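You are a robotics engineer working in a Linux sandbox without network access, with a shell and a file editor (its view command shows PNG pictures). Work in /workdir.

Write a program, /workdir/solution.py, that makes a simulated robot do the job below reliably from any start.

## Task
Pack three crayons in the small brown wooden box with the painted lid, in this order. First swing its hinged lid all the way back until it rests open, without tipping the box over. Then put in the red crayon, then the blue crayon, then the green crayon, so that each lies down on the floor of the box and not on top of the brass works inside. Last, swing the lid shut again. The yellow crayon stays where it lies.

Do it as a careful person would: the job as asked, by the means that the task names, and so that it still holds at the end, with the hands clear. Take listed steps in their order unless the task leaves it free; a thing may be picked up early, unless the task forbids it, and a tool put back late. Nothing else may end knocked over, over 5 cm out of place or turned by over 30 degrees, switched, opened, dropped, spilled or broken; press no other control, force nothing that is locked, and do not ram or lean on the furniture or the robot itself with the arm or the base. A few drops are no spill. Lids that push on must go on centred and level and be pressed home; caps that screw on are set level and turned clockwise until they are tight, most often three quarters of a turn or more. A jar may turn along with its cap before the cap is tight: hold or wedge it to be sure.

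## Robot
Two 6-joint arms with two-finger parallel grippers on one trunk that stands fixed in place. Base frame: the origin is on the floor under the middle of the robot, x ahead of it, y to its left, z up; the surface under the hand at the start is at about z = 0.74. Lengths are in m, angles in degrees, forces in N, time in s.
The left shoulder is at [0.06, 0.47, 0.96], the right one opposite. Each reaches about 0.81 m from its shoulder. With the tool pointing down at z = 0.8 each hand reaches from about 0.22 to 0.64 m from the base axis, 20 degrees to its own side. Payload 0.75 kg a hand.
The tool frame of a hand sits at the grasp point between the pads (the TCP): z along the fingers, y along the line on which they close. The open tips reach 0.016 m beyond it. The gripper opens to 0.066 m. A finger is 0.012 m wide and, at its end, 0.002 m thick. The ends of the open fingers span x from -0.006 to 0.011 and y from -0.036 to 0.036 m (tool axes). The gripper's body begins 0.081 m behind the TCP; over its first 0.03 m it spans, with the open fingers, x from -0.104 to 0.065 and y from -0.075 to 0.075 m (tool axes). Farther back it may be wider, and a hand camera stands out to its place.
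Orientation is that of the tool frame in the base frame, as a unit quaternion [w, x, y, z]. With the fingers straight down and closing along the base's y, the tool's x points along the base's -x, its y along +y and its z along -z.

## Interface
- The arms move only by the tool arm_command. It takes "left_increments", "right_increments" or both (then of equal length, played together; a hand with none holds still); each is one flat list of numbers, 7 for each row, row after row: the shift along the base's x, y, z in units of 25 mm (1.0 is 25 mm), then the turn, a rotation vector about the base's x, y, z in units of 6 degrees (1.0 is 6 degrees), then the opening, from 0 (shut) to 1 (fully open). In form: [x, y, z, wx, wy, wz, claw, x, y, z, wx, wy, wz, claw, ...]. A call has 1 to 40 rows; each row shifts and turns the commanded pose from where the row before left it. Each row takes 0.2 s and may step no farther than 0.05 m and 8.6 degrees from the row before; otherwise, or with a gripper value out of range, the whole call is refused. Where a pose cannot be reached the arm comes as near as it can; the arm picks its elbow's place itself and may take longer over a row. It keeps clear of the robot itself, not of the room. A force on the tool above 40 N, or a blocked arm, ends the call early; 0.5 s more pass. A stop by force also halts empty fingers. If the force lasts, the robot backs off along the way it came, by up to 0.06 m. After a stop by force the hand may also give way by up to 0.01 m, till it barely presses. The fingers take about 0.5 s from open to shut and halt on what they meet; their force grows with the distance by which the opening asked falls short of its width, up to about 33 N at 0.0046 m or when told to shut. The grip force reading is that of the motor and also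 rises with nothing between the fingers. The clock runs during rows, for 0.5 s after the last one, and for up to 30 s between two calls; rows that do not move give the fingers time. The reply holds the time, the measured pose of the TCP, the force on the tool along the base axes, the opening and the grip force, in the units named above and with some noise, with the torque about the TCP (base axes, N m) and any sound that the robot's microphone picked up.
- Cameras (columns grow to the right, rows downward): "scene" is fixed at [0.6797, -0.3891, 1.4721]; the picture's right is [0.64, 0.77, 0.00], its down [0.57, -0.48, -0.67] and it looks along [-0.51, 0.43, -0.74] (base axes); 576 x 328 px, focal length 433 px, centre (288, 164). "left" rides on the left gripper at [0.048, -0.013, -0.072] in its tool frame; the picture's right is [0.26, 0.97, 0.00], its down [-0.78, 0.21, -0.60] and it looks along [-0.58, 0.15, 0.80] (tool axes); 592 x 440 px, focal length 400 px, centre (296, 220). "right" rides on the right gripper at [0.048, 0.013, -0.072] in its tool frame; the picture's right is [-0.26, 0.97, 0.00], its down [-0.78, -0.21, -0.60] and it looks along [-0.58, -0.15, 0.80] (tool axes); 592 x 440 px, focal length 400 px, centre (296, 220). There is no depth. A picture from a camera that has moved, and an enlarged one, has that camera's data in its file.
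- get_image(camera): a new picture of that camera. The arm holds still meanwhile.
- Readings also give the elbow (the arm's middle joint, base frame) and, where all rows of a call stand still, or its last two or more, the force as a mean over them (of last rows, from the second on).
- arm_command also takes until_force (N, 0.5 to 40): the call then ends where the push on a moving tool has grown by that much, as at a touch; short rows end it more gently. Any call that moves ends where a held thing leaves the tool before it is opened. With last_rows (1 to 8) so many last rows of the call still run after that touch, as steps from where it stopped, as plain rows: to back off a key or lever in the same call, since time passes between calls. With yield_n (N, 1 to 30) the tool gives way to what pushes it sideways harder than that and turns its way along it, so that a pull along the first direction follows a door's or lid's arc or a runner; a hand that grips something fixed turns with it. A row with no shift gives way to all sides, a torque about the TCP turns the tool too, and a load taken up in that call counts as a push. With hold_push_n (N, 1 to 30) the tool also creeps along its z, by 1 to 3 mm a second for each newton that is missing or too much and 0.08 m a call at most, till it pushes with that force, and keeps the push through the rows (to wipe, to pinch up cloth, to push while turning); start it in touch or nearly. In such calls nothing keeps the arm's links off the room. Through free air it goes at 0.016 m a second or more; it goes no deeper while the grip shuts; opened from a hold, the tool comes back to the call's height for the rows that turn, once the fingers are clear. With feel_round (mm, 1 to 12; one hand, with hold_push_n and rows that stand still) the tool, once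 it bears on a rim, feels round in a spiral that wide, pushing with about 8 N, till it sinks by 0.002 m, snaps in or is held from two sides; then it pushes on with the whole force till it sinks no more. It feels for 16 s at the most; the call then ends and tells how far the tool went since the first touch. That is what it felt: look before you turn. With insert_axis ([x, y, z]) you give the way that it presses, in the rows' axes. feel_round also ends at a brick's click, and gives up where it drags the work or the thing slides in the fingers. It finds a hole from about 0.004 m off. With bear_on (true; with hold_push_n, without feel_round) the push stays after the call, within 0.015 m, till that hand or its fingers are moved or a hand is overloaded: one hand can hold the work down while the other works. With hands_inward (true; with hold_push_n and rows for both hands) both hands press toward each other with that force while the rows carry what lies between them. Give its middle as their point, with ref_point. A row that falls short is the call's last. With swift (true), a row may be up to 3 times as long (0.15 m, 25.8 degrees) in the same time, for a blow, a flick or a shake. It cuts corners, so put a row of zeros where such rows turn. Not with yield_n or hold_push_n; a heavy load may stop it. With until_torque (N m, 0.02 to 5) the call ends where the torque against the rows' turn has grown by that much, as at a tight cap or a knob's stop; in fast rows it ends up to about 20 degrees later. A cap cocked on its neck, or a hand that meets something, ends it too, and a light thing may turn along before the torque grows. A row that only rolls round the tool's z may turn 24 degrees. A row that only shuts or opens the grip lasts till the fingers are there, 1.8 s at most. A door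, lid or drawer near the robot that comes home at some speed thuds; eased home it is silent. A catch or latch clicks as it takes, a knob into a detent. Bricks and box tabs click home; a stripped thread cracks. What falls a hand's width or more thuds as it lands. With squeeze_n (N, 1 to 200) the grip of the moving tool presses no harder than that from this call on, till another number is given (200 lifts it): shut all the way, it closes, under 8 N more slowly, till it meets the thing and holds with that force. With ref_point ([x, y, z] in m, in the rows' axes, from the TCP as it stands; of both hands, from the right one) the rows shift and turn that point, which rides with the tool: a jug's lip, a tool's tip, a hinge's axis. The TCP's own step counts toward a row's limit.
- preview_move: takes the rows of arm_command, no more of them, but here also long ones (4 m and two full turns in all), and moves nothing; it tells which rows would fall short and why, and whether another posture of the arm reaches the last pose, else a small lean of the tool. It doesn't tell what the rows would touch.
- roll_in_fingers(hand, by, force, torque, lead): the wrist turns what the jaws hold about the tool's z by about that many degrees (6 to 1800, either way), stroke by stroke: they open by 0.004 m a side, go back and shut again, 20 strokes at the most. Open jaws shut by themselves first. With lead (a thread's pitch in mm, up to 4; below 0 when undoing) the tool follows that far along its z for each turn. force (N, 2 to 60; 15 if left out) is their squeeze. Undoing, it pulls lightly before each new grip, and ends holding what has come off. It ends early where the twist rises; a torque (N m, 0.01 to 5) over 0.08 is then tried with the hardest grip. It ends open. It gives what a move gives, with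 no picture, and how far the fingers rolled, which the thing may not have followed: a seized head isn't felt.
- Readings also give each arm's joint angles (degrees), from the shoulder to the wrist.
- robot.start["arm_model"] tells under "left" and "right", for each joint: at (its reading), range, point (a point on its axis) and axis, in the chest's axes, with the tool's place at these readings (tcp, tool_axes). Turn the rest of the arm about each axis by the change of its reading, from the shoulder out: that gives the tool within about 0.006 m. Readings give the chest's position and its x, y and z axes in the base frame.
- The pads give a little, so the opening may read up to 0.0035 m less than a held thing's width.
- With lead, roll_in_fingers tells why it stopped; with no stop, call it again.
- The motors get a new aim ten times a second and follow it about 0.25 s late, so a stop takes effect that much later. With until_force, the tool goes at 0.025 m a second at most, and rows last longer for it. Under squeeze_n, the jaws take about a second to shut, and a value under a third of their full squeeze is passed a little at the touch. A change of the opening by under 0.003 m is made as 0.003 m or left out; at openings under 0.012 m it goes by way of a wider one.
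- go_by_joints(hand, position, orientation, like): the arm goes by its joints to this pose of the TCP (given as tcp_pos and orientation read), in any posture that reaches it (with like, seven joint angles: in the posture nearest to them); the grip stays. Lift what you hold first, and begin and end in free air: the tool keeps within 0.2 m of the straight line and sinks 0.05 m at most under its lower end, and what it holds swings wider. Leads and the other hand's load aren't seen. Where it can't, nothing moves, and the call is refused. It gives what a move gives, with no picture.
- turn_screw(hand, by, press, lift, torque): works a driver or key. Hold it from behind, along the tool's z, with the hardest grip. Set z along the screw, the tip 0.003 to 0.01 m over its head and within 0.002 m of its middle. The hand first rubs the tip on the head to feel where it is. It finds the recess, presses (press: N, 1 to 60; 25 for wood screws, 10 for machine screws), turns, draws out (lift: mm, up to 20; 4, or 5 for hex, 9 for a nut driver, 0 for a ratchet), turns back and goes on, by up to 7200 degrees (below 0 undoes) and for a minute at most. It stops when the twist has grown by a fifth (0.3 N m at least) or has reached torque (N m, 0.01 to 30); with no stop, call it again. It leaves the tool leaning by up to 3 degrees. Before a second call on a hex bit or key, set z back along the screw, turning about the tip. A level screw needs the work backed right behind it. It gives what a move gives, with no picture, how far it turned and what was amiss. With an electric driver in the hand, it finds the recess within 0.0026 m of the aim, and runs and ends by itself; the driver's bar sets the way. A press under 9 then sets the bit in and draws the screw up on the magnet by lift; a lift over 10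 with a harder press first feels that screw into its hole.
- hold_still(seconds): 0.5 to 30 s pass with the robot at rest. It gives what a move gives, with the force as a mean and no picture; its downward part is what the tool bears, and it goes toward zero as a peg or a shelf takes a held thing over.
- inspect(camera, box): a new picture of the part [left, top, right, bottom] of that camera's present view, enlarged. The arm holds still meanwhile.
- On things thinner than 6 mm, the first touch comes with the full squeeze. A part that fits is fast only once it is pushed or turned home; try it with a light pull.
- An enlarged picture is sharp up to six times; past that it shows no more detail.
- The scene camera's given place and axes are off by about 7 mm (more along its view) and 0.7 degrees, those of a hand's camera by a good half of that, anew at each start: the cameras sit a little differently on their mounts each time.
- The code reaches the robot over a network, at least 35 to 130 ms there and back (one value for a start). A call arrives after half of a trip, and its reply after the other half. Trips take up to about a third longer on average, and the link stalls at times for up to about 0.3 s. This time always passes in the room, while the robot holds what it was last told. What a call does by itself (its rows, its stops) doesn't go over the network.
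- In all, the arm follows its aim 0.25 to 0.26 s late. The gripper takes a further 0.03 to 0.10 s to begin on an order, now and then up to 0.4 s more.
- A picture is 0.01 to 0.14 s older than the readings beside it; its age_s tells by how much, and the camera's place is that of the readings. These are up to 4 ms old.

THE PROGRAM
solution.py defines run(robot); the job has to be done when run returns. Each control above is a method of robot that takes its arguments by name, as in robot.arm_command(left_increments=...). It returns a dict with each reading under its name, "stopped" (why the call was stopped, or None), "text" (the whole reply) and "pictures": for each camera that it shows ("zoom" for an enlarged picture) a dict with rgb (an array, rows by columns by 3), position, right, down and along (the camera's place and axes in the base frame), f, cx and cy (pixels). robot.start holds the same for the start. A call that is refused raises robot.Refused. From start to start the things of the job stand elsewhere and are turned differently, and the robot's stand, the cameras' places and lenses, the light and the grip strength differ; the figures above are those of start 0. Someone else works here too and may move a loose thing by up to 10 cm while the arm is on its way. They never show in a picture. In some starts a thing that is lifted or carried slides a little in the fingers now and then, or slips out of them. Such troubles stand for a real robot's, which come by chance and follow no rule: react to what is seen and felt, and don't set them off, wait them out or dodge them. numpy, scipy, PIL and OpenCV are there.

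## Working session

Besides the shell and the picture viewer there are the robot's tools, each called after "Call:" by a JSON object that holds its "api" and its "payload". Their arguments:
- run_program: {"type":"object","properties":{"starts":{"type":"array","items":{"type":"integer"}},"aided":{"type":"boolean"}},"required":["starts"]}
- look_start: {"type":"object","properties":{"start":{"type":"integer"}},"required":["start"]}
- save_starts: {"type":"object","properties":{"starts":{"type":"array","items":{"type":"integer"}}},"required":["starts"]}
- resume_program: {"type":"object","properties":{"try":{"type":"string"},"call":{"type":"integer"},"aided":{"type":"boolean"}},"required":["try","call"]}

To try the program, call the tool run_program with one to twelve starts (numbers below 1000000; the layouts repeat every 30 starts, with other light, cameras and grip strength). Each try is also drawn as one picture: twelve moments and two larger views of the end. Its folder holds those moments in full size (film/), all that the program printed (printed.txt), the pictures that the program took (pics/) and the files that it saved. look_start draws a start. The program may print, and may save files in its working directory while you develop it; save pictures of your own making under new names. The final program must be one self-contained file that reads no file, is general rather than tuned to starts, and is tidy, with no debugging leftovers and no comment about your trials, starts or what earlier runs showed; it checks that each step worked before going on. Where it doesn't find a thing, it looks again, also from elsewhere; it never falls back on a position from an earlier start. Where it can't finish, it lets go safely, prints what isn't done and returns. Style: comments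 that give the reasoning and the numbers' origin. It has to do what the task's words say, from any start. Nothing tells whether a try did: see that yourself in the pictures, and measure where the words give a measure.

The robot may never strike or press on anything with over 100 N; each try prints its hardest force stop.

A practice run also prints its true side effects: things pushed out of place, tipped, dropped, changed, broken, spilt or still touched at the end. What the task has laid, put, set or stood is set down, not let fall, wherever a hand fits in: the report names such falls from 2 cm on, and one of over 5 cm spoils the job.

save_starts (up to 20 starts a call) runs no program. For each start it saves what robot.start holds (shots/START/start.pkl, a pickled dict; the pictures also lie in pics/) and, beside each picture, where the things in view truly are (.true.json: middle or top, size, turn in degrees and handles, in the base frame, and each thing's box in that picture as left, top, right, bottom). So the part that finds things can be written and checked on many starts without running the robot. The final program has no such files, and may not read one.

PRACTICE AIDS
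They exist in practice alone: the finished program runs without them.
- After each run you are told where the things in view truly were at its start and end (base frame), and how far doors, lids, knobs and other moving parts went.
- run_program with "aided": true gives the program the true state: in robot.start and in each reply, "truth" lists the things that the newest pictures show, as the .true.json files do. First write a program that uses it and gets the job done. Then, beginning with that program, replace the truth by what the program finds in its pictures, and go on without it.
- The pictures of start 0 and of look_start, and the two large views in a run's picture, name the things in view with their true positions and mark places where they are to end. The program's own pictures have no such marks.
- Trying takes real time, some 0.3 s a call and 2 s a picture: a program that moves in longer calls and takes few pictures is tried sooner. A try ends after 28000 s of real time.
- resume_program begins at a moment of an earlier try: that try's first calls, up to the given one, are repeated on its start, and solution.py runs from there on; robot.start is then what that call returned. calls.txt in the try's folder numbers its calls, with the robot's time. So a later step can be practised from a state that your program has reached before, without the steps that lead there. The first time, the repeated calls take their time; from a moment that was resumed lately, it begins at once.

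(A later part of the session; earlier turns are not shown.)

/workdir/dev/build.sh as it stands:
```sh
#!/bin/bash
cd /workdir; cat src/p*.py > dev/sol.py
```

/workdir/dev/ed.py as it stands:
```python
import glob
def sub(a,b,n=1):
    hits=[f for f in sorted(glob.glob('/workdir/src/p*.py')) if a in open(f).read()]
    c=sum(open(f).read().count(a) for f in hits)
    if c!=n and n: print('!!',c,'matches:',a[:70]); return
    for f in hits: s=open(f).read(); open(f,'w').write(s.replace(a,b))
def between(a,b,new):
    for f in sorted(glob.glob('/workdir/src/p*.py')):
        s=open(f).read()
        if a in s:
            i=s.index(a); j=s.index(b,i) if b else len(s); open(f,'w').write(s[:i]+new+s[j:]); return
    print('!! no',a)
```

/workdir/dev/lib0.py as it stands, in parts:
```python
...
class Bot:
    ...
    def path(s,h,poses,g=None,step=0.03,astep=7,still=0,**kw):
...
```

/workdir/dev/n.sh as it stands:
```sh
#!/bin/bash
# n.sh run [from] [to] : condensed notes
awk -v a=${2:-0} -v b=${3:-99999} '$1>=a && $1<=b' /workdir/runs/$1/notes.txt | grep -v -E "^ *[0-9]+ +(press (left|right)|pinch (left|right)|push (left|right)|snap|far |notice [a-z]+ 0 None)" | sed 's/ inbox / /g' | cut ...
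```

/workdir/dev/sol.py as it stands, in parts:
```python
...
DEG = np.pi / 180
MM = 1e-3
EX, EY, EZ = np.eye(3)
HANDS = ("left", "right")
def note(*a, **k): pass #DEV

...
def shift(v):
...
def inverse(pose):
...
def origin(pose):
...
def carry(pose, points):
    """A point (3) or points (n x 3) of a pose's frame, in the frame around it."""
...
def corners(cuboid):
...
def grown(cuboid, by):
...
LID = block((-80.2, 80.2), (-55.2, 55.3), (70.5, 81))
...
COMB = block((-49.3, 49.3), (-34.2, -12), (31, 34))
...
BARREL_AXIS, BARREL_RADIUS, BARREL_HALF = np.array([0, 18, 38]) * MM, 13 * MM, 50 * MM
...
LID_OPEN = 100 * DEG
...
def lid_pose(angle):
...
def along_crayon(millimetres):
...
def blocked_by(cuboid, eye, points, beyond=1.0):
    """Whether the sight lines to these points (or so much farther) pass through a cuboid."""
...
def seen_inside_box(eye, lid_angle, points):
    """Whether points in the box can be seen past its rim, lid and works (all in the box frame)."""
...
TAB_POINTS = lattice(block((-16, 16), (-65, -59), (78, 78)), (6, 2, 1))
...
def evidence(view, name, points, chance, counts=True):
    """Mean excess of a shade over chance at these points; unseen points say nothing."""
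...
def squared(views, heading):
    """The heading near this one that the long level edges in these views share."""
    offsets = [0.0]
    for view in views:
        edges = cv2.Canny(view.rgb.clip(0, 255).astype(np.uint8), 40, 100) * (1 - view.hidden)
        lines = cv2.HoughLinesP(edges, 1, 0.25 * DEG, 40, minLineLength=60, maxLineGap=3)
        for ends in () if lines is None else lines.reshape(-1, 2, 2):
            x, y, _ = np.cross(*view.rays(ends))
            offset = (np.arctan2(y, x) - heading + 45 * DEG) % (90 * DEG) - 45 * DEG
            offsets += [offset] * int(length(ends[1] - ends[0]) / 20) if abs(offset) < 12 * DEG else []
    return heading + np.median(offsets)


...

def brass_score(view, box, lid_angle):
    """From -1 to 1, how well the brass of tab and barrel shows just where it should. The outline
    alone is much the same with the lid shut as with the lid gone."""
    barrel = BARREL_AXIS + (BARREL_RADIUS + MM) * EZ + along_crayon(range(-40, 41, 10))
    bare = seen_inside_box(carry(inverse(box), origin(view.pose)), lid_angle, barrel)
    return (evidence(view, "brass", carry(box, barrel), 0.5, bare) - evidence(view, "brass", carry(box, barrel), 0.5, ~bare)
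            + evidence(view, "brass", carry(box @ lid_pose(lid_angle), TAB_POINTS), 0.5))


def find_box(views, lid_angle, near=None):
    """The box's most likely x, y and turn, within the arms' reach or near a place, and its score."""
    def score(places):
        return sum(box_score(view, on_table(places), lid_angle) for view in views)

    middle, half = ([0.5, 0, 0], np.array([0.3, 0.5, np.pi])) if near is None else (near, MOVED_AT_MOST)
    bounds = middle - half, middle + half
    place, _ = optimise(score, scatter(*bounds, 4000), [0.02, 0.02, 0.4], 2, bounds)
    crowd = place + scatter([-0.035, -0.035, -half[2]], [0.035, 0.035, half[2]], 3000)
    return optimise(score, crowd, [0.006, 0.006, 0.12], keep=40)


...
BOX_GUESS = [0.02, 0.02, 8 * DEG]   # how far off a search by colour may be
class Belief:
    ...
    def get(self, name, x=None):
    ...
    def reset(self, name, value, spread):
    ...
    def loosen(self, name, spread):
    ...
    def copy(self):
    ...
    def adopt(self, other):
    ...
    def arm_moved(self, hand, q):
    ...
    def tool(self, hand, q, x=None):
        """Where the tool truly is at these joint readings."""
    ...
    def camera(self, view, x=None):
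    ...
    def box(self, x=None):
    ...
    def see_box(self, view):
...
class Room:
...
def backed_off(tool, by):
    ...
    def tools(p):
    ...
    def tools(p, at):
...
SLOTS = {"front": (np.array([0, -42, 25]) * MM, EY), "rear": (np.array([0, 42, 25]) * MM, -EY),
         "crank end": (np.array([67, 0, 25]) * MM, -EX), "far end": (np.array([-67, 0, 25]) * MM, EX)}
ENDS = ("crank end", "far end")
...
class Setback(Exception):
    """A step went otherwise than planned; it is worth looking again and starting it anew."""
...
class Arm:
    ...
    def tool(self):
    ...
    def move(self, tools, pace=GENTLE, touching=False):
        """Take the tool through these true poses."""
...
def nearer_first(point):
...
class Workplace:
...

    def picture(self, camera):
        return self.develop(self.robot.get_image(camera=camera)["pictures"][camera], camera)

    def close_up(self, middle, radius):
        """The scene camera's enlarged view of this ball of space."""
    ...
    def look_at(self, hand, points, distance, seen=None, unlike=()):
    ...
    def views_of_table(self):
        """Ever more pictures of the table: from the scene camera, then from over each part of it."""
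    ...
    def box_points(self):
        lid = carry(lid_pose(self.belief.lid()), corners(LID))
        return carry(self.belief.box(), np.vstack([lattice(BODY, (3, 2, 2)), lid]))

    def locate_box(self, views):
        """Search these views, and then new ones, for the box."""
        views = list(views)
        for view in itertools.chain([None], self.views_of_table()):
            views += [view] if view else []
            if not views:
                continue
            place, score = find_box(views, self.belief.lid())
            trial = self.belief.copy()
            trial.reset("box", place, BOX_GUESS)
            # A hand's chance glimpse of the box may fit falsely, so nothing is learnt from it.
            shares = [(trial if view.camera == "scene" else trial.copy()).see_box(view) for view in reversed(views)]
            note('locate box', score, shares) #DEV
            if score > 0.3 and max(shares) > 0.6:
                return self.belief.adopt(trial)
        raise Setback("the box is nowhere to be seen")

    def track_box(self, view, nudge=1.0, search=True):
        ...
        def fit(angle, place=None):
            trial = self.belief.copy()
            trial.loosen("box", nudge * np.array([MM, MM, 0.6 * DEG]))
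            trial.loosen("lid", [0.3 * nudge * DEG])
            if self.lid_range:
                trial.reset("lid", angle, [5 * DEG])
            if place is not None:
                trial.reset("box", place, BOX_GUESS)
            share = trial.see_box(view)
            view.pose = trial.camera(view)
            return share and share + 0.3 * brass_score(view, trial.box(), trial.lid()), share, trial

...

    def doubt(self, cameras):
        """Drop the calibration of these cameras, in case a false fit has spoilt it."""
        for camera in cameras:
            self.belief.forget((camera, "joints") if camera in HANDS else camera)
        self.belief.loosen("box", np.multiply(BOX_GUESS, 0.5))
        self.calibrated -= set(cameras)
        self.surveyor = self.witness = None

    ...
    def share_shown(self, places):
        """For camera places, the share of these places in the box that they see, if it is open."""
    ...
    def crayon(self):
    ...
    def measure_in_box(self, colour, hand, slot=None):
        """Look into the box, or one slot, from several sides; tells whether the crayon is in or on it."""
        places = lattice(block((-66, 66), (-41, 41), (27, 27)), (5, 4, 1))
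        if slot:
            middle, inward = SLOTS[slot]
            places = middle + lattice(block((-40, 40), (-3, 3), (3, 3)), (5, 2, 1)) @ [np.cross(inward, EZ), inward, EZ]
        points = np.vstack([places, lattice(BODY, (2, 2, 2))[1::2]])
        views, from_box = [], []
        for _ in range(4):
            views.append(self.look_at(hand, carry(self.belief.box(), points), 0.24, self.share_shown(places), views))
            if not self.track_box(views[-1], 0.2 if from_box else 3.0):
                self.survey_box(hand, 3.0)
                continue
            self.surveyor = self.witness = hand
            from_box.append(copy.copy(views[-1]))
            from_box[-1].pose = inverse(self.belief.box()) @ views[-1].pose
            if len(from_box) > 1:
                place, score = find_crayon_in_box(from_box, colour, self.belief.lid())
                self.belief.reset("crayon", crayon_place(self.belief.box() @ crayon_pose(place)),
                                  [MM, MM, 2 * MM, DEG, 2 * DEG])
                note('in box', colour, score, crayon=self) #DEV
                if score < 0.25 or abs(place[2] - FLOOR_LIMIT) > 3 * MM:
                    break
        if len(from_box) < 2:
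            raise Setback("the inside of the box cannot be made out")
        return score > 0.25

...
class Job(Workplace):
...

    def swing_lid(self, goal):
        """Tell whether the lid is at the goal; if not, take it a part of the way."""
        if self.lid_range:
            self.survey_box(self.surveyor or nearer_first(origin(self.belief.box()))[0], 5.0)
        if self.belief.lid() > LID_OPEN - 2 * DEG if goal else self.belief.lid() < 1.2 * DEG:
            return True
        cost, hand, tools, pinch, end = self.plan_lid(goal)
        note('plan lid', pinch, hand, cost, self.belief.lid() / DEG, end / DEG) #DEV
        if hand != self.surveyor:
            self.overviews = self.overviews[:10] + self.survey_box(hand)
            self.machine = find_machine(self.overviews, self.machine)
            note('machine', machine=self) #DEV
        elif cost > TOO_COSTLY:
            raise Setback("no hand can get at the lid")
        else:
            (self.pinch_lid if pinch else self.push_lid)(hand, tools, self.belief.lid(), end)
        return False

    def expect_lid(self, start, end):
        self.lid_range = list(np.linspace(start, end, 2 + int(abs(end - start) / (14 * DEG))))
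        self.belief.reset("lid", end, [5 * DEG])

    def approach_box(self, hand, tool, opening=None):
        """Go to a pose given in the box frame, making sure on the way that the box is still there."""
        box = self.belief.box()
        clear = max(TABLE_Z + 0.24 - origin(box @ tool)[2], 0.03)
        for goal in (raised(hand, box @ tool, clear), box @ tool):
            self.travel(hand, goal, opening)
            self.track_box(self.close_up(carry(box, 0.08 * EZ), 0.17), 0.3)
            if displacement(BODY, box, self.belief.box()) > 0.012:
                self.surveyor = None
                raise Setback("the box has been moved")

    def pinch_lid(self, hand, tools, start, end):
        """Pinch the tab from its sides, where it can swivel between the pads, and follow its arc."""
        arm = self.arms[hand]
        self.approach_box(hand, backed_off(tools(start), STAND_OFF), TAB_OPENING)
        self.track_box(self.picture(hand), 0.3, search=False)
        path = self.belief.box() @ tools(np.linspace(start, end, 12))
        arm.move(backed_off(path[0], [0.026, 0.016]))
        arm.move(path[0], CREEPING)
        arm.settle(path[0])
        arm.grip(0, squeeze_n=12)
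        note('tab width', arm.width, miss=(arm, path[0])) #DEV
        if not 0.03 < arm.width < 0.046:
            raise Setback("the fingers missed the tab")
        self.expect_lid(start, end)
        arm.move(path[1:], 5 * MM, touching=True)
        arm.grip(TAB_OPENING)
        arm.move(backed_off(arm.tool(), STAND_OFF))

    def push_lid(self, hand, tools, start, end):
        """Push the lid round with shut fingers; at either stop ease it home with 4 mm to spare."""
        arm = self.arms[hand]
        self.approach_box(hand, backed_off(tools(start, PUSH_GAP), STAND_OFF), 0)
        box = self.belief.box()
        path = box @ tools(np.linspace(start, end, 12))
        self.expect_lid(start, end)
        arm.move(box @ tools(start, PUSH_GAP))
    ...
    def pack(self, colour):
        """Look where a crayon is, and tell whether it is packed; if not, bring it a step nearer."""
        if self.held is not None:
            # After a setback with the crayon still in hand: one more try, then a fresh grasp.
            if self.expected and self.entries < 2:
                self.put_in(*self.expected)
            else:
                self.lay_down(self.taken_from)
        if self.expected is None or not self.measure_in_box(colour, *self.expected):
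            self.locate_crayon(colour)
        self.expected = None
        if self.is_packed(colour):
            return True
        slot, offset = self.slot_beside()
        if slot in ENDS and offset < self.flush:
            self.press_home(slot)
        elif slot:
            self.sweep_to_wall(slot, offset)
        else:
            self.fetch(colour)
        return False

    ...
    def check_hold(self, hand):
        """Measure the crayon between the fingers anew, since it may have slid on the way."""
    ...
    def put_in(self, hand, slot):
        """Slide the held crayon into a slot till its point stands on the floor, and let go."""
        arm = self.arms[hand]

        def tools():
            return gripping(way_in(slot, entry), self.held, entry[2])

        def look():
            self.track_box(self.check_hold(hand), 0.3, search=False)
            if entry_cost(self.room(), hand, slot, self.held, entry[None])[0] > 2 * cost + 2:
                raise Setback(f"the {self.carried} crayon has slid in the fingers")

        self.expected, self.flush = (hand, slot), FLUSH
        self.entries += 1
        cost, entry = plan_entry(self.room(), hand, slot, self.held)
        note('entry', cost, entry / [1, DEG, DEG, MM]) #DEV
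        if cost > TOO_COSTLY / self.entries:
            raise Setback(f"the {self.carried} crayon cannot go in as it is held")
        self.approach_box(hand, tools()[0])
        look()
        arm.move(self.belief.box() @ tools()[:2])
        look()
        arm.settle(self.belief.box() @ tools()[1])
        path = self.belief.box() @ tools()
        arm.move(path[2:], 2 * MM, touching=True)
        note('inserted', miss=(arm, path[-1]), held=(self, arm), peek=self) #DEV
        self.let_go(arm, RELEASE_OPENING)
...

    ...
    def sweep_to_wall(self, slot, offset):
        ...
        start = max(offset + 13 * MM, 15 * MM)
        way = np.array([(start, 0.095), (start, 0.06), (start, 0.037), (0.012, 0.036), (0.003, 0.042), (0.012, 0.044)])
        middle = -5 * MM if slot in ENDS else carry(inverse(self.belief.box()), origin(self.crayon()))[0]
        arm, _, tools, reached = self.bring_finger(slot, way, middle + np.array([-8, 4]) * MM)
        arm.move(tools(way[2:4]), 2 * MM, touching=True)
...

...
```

View /workdir/tmp/a.png

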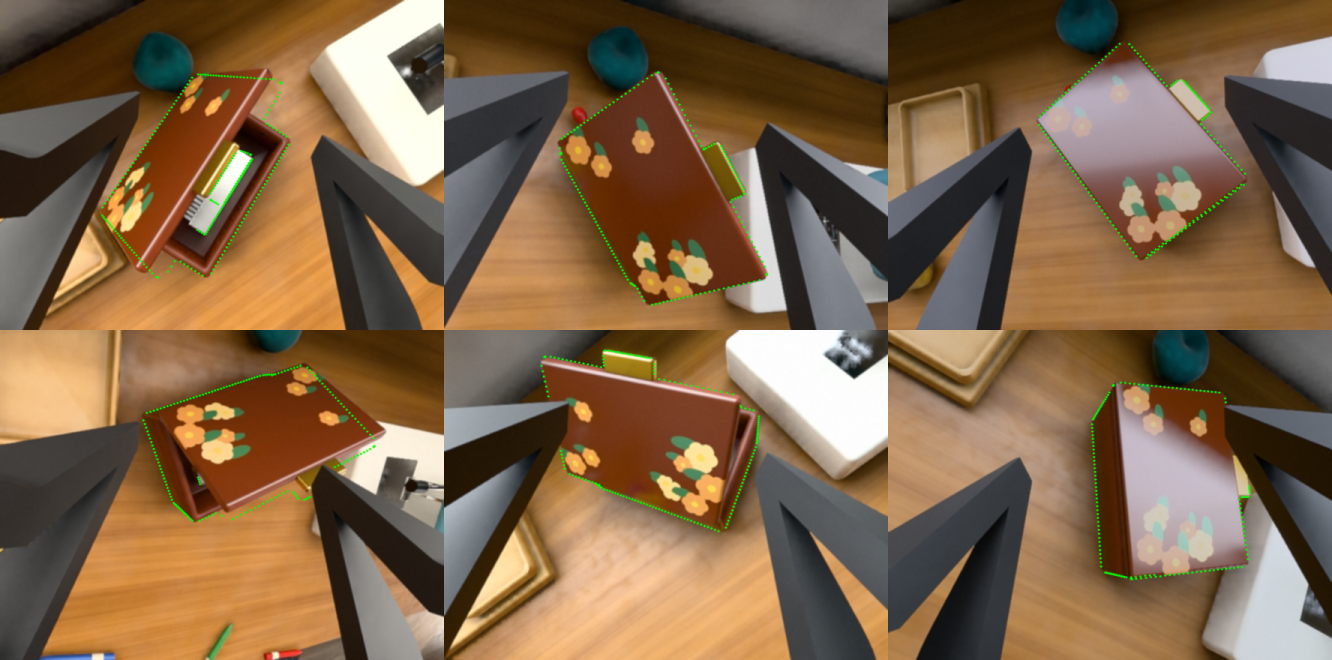

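```bash
cd /workdir/dev; export OMP_NUM_THREADS=1; cat > e1.py <<'EOF'
from ed import *
between('def brass_score(','def find_box(','''def metal_score(view, box, lid_angle):
    """How well tab, barrel and comb show just where they should; from about -1 to 2. The
    outline alone is much the same with the lid shut as with the lid gone."""
    eye, lid = carry(inverse(box), origin(view.pose)), lid_pose(lid_angle)
    lid_eye = carry(inverse(lid), eye)
    total = evidence(view, "brass", carry(box @ lid, TAB_POINTS), 0.3, ~blocked_by(LID, lid_eye, TAB_POINTS))
    for name, middle in (("brass", BARREL_AXIS + BARREL_RADIUS * EZ), ("white", [0, -30 * MM, COMB[1, 2]])):
        points = middle + MM * EZ + along_crayon(range(-40, 41, 10))
        covered = blocked_by(grown(LID, -4 * MM), lid_eye, carry(inverse(lid), points))
        total += (evidence(view, name, carry(box, points), 0.3, seen_inside_box(eye, lid_angle, points))
                  - evidence(view, name, carry(box, points), 0, covered))
    return total


''')
between('    def locate_box(','    def doubt(','''    def expect_lid(self, start, end):
        """Note that the lid may now be at any angle between these."""
        self.lid_range = list(np.linspace(start, end, 2 + int(abs(end - start) / (14 * DEG))))

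    def locate_box(self, views):
        """Search these views, and then new ones, for the box."""
        views = list(views)
        for view in itertools.chain([None] if views else [], self.views_of_table()):
            views += [view] if view else []
            place, score, angle = max(((*find_box(views, angle), angle) for angle in
                                       self.lid_range[::4] or [self.belief.lid()]), key=lambda found: found[1])
            trial = self.belief.copy()
            trial.reset("box", place, BOX_GUESS)
            if self.lid_range:
                trial.reset("lid", angle, [8 * DEG])
            # A hand's chance glimpse of the box may fit falsely, so nothing is learnt from it.
            shares = [(trial if view.camera == "scene" else trial.copy()).see_box(view) for view in reversed(views)]
            note('locate box', score, shares) #DEV
            if score > 0.3 and max(shares) > 0.6:
                return self.belief.adopt(trial)
        raise Setback("the box is nowhere to be seen")

    def track_box(self, views, nudge=1.0, search=True):
        """Follow the box in new views: it may have been nudged by some mm or, with search, been moved
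        far by someone. Tells whether all of them showed it."""
        def fit(angle, place=None):
            trial, merit = self.belief.copy(), 0.0
            trial.loosen("box", nudge * np.array([MM, MM, 0.6 * DEG]))
            trial.loosen("lid", [0.3 * nudge * DEG])
            if self.lid_range:
                trial.reset("lid", angle, [5 * DEG])
            if place is not None:
                trial.reset("box", place, BOX_GUESS)
            for view in views:
                if view.camera in HANDS:
                    trial.arm_moved(view.camera, view.q)
                share = trial.see_box(view)
                if not share or abs(trial.lid() - LID_OPEN / 2) > LID_OPEN / 2 + 4 * DEG:
                    return 0.0, self.belief, place
                view.pose = trial.camera(view)
                merit += (share + 0.25 * metal_score(view, trial.box(), trial.lid())) / len(views)
            return merit, trial, place

        angles = self.lid_range or [self.belief.lid()]
        merit, best, place = max(map(fit, angles), key=first)
        for angle in {*angles[::4], angles[-1]} if search and merit < 0.85 else ():
            self.place_cameras(views)
            found, score = find_box(views, angle, self.belief.get("box"))
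            far = fit(angle, found) if score > 0.3 else [0]
            note('  far', score, far[0], merit) #DEV
            if far[0] > max(merit + 0.12, 0.65):
                merit, best, place = far
        if merit > 0.4:
            for angle in best.lid() + np.array([-6, 6]) * DEG if self.lid_range else ():
                merit, best, place = max((merit, best, place), fit(angle, place), key=first)
            self.belief.adopt(best)
            self.lid_range = []
        self.place_cameras(views)
        note('track', views[0].camera, len(views), merit, box=self) #DEV
        return merit > 0.4

    def survey_box(self, hand, nudge=1.0):
        """Measure box and lid from two sides with the hand that is going to work on them."""
        views = []
        for count in range(1, 7):
            comb = self.share_shown(corners(COMB) + 4 * MM * EZ)
            views.append(self.look_at(hand, self.box_points(), 0.27, comb, views))
            if count > 1 and self.track_box(views[-2:], nudge):
                self.surveyor = hand
                self.calibrated.add(hand)
                return views[-2:]
            if count in (2, 4):
                self.doubt([hand])
                self.locate_box([])
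        raise Setback("the box cannot be made out")

''')
sub('''        """Drop the calibration of these cameras, in case a false fit has spoilt it."""
''','''        """Drop the calibration of these cameras and the lid's angle, in case a false fit has spoilt them."""
        self.expect_lid(0, LID_OPEN)
''')
sub('''    def expect_lid(self, start, end):
        self.lid_range = list(np.linspace(start, end, 2 + int(abs(end - start) / (14 * DEG))))
        self.belief.reset("lid", end, [5 * DEG])

''','')
sub('''        lid = carry(lid_pose(self.belief.lid()), corners(LID))
''','''        lid = carry(lid_pose(self.lid_range[-1] if self.lid_range else self.belief.lid()), corners(LID))
''')
sub('''        """Note that the lid may now be at any angle between these."""
        self.lid_range = list(np.linspace(start, end, 2 + int(abs(end - start) / (14 * DEG))))
''','''        """Note that the lid may now be at any angle between these, and most likely is at the second."""
        self.lid_range = list(np.linspace(start, end, 2 + int(abs(end - start) / (14 * DEG))))
        self.belief.reset("lid", end, [5 * DEG])
''')
sub('lid_pose(self.lid_range[-1] if self.lid_range else self.belief.lid())','lid_pose(self.belief.lid())')
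sub('''        for view in views:
            view.pose = self.belief.camera(view)
        place, score = max((find_crayon_on_table''','''        self.place_cameras(views)
        place, score = max((find_crayon_on_table''')
sub('''    def picture(self, camera):''','''    def place_cameras(self, views):
        for view in views:
            view.pose = self.belief.camera(view)

    def picture(self, camera):''')
sub('self.track_box(views[-1], 0.2 if','self.track_box(views[-1:], 0.2 if')
sub('self.track_box(self.close_up(carry(box, 0.08 * EZ), 0.17), 0.3)','self.track_box([self.close_up(carry(box, 0.08 * EZ), 0.17)], 0.3)')
sub('self.track_box(self.picture(hand), 0.3','self.track_box([self.picture(hand)], 0.3')
sub('self.track_box(self.check_hold(hand), 0.3','self.track_box([self.check_hold(hand)], 0.3')
sub('''        if self.lid_range:
            self.survey_box(self.surveyor or nearer_first(origin(self.belief.box()))[0], 5.0)
        if self.belief.lid() > LID_OPEN - 2 * DEG if goal else self.belief.lid() < 1.2 * DEG:
''','''        self.make_sure_of_lid()
        if self.belief.lid() > LID_OPEN - 2 * DEG if goal else self.belief.lid() < 1.2 * DEG:
''')
sub('''    def swing_lid(self, goal):''','''    def make_sure_of_lid(self):
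        if self.lid_range:
            self.survey_box(self.surveyor or nearer_first(origin(self.belief.box()))[0], 5.0)

    def swing_lid(self, goal):''')
sub('''        if self.expected is None or not self.measure_in_box(colour, *self.expected):
''','''        self.make_sure_of_lid()
        if self.belief.lid() < LID_OPEN - 8 * DEG:
            self.swing_lid(LID_OPEN)
            return False
        if self.expected is None or not self.measure_in_box(colour, *self.expected):
''')
sub('''        arm.move(backed_off(path[0], [0.026, 0.016]))
''','''        self.expect_lid(start, end)
        arm.move(backed_off(path[0], [0.026, 0.016]))
''')
sub('''            raise Setback("the fingers missed the tab")
        self.expect_lid(start, end)
''','''            raise Setback("the fingers missed the tab")
''')
EOF
python e1.py; ./build.sh; grep -n "brass_score\|track_box(" sol.py; python replay.py 033_start19 3 0.75 31-36 2>&1 | tail -3; grep -E "track|far|plan lid" ../tmp/notes.txt | cut -c1-120;  W=170 ./n.sh 033_start15 88 167 | grep -v -E "track|notice"
```

```text
1651:    def track_box(self, views, nudge=1.0, search=True):
1696:            if count > 1 and self.track_box(views[-2:], nudge):
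1758:            if not self.track_box(views[-1:], 0.2 if from_box else 3.0):
1859:            self.track_box([self.close_up(carry(box, 0.08 * EZ), 0.17)], 0.3)
1868:        self.track_box([self.picture(hand)], 0.3, search=False)
2046:            self.track_box([self.check_hold(hand)], 0.3, search=False)
calls 39 cpu 30
  9 plan lid True left 0.492 0 55
 13 track left 2 1.01 box [504 3 -147] lid 0.2 /[-0] err [-7.5 -3.8] 0.1
 13 plan lid True left 0.185 0.153 55
 17 track scene 1 1.13 box [503 3 -147] lid 0.2 /[-0] err [-6.4 -3.9] -0.1
 19 track scene 1 1.12 box [503 2 -147] lid 0.2 /[-0] err [-6.1 -3.7] -0.2
 20 track left 1 0.735 box [503 1 -147] lid 0.3 /[-0] err [-5.1 -2.5] 0.1
 33 track left 2 0.989 box [505 -2 -146] lid 54.5 /[53.2] err [-5.6 -2] -0.0
 33 plan lid False left 0.0998 54.5 100
 36 track scene 1 1.17 box [504 -4 -146] lid 54.2 /[53.2] err [-4.1 -0.5] 0.0
 38 track scene 1 1.14 box [504 -4 -146] lid 54.1 /[53.2] err [-3.8 -0.5] -0.1
 88 on table blue 0.654 [289 -197 5 91.4 0] err [11.5 5.8 0] yaw -0 dip 0/0
 88 direct blue 0.947 left front [-0.866 -7.83 -30.9] -3.89
 91 hover 0.702 [288 -198 5 90.3 0] err [12.3 6.3 0] yaw -1 dip 0/0
 94 down miss [0.8 -1.3 0.5] 0.5 F [1.8 -1.3 11.3]
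 95 grip 0.0094 miss [1 -1.5 0.4] 0.6 F [2.8 -4.6 -0.3]
 96 entry 0.829 [-0.719 50 4.8 51.8]
101 hold [0.8 -0.1 2.9 -0.1 -7.9] [0.4 -27.6 132 1.9 57.7] err [14.4 -3.5 1.4] yaw 6 dip 58/57 true [1 -31 131] z [90 171]
101 ## Setback: the blue crayon has slid in the fingers
102 entry 1.12 [-0.248 50 8.79 54]
107 hold [0.3 -0.1 -0.6 -0.2 0.5] [6.3 -29.5 131 -0.1 49.3] err [14.4 -2.6 1.8] yaw 8 dip 49/49 true [7 -32 129] z [91 167]
109 hold [0.1 -0 -0.2 -0.1 0.2] [15.2 -35.6 97.1 0.5 49.9] err [12.7 -2 1.1] yaw 8 dip 50/50 true [14 -37 96] z [58 134]
113 inserted box [596 -3 -171] lid 100.5 /[100] err [-12.7 4.1] -0.3 [18.1 -40.8 70.7 0.6 51] err [15.2 -1.5 1.7] yaw 7 dip 51/47 true [20 -41 69] z [33 106] miss [6.4 0.
122 in box blue 1 [10.8 -40.5 38.3 -1 2.7] err [13.9 -0.2 1.3] yaw -2 dip 3/44 true [11 -39 37] z [30 45]
131   tip [15.6 -28.9 36.1]
132   tip [15.1 -36.9 42.7]
137 in box blue 1 [10.7 -40.7 37 -0.8 2] err [14 0.2 -0] yaw -2 dip 2/58 true [11 -39 37] z [30 44]
146   tip [14.3 -28.8 37.4]
147   tip [16 -37.3 43.6]
152 in box blue 1 [10.8 -40.7 38.1 -0.5 1.1] err [14.3 -0.5 1.1] yaw -1 dip 1/60 true [11 -40 37] z [30 44]
161   tip [17 -28.8 37]
162   tip [15.6 -37.3 44.9]
167 in box blue 1 [11.6 -41.3 28 -0.9 0.7] err [14.6 -0.7 3] yaw 18 dip 1/90 true [11 -41 25] z [20 30]
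167 ## Done: pack the blue crayon
```

```bash
cd /workdir/dev; for f in ../runs/0{25,26,27,32,33}*/notes.txt; do grep -h inserted $f | sed 's/.*true inbox//; s/ F .*//' | sed "s|^|$(basename $(dirname $f) | sed s/_start/:/)|" ; done | awk '{printf "%s | ", $0} NR%3==0 {print ""}'
```

```text
027:10 [-13 37 55] z [20 89] miss [0.7 -0.1 -0.5] 0.3 | 027:10 [-17 -41 56] z [20 92] miss [-0.3 0.8 1.3] 0.3 | 027:10 [-67 -7 59] z [23 95] miss [0.1 1.2 3] 0.4 | 
027:12 [16 -42 57] z [21 93] miss [0.9 -2 1.2] 0.3 | 027:12 [19 37 59] z [23 94] miss [1.1 0 2.3] 0.4 | 027:12 [65 -8 57] z [23 90] miss [1 -1.1 0.5] 0.3 | 
027:14 [-14 38 54] z [20 88] miss [-0.2 0 0.1] 0.2 | 027:14 [-14 -41 62] z [27 98] miss [1.3 1.1 5.3] 0.1 | 027:14 [-65 -9 60] z [24 96] miss [1.6 0.3 2.5] 0.8 | 
027:17 [-23 36 61] z [24 99] miss [1.5 -0.4 4.7] 0.8 | 027:17 [-13 -40 56] z [20 92] miss [-1.6 0.8 -0.1] 0.4 | 027:23 [-17 35 57] z [20 94] miss [2.1 -1 2.2] 0.7 | 
027:23 [-15 -42 57] z [21 92] miss [-0 1.8 1.9] 0.3 | 027:23 [-60 -1 58] z [20 95] miss [-0.5 4.6 6.3] 0.5 | 027:3 [-13 -42 56] z [20 92] miss [1.2 1.2 3.3] 0.5 | 
027:3 [-10 37 56] z [20 92] miss [1.7 -1.6 3.3] 0.6 | 027:3 [-67 -7 56] z [25 87] miss [-0.4 2.1 0.8] 0.5 | 032:11 [-10 37 55] z [20 90] miss [0.9 -1.8 -0.1] 0.1 | 
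032:11 [-17 -41 55] z [20 90] miss [-0.1 0.6 -0] 0.4 | 032:11 [-66 -8 57] z [23 92] miss [1.3 1 1.2] 0.6 | 032:13 [-7 37 55] z [20 90] miss [2.7 -0.8 4] 0.5 | 
032:13 [-16 -42 57] z [21 92] miss [-0.7 0.8 0.3] 0.3 | 032:13 [-67 -12 57] z [22 93] miss [1.3 0.2 0.4] 0.4 | 032:15 [22 37 57] z [20 94] miss [0.1 -0.8 0.4] 0.4 | 
032:15 [22 -39 57] z [20 95] miss [1.5 -0.9 0.6] 1.0 | 032:15 [67 -11 58] z [22 95] miss [1.1 0.3 1.7] 0.6 | 032:16 [-18 37 54] z [20 89] miss [-0.2 1.4 0.6] 0.6 | 
032:16 [-21 -42 59] z [21 97] miss [0.6 0.6 0.7] 0.2 | 032:16 [-66 -11 61] z [27 96] miss [1.2 1.3 4.4] 0.5 | 032:17 [-22 35 61] z [24 99] miss [1.9 -0.3 5] 1.1 | 
032:17 [-14 -41 57] z [22 91] miss [-0.1 0.9 1] 0.3 | 032:17 [-65 -8 57] z [24 90] miss [0.1 0.3 0.6] 0.2 | 032:23 [-15 37 76] z [34 118] miss [5.3 2.1 21.3] 2.3 | 
032:23 [-21 -42 55] z [20 90] miss [-1.8 0.7 -0.5] 0.3 | 032:23 [-65 -8 57] z [22 93] miss [-0.3 0.7 1.6] 0.6 | 033:15 [23 36 73] z [39 106] miss [2.6 -1.9 15.4] 1.1 | 
033:15 [20 -41 69] z [33 106] miss [6.4 0.7 12.3] 1.1 | 033:15 [66 -11 56] z [20 92] miss [1.6 0.8 -0.4] 0.5 | 033:18 [6 38 48] z [24 72] miss [0.6 0.1 0.6] 0.2 | 
033:18 [-16 -42 55] z [20 91] miss [0.5 -0.1 -0.4] 0.3 | 033:18 [-66 -9 56] z [20 91] miss [-0.1 -0.8 -0.4] 0.2 | 033:20 [-13 37 56] z [21 91] miss [0.1 0.1 -0.9] 0.3 | 
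033:20 [-10 -41 67] z [33 101] miss [3.6 4.3 11.6] 1.7 | 033:20 [-65 -10 60] z [23 97] miss [2.2 1 1.7] 0.8 | 033:21 [15 -41 56] z [20 93] miss [0.6 -1.5 2.7] 0.2 | 
033:21 [18 37 56] z [23 90] miss [-0.3 -0.9 1.4] 0.2 | 033:21 [67 -11 57] z [20 93] miss [0.7 0.5 1.6] 0.8 | 033:22 [14 -42 56] z [20 92] miss [1 0.4 -0.8] 0.2 | 
033:22 [14 37 57] z [23 91] miss [1.6 0.9 0.6] 0.6 | 033:22 [-67 -11 56] z [20 92] miss [0.1 -1.5 -0] 0.5 | grep: ../runs/025*/notes.txt: No such file or directory
grep: ../runs/026*/notes.txt: No such file or directory
```

```bash
cd /workdir/dev; cat > e1.py <<'EOF'
from ed import *
sub('''        path = self.belief.box() @ tools()
        arm.move(path[2:], 2 * MM, touching=True)
''','''        # Where the point stalls on the works, or a finger on the rear rim, try again a little aside.
        for aside in (0, -2.5 * MM, (2.5 if slot == "rear" else -5) * MM):
            path = self.belief.box() @ shift(aside * SLOTS[slot][1]) @ tools()
            arm.move(path[2 - bool(aside):], 2 * MM, touching=True)
            note('  in', aside, miss=(arm, path[-1])) #DEV
            if origin(arm.tool())[2] < origin(path[-1])[2] + 7 * MM:
                break
''')
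sub('''        way = np.array([(start, 0.095), (start, 0.06), (start, 0.037), (0.012, 0.036), (0.003, 0.042), (0.012, 0.044)])
        middle = -5 * MM if slot in ENDS else carry(inverse(self.belief.box()), origin(self.crayon()))[0]
''','''        middle, end = (-5 * MM, 3 * MM) if slot in ENDS else (origin(inverse(self.belief.box()) @ self.crayon())[0], 0)
        way = np.array([(start, 0.095), (start, 0.06), (start, 0.037), (0.012, 0.036), (end, 0.042), (0.012, 0.044)])
''')
EOF
python e1.py; ./build.sh
```

```text
(no output)
```

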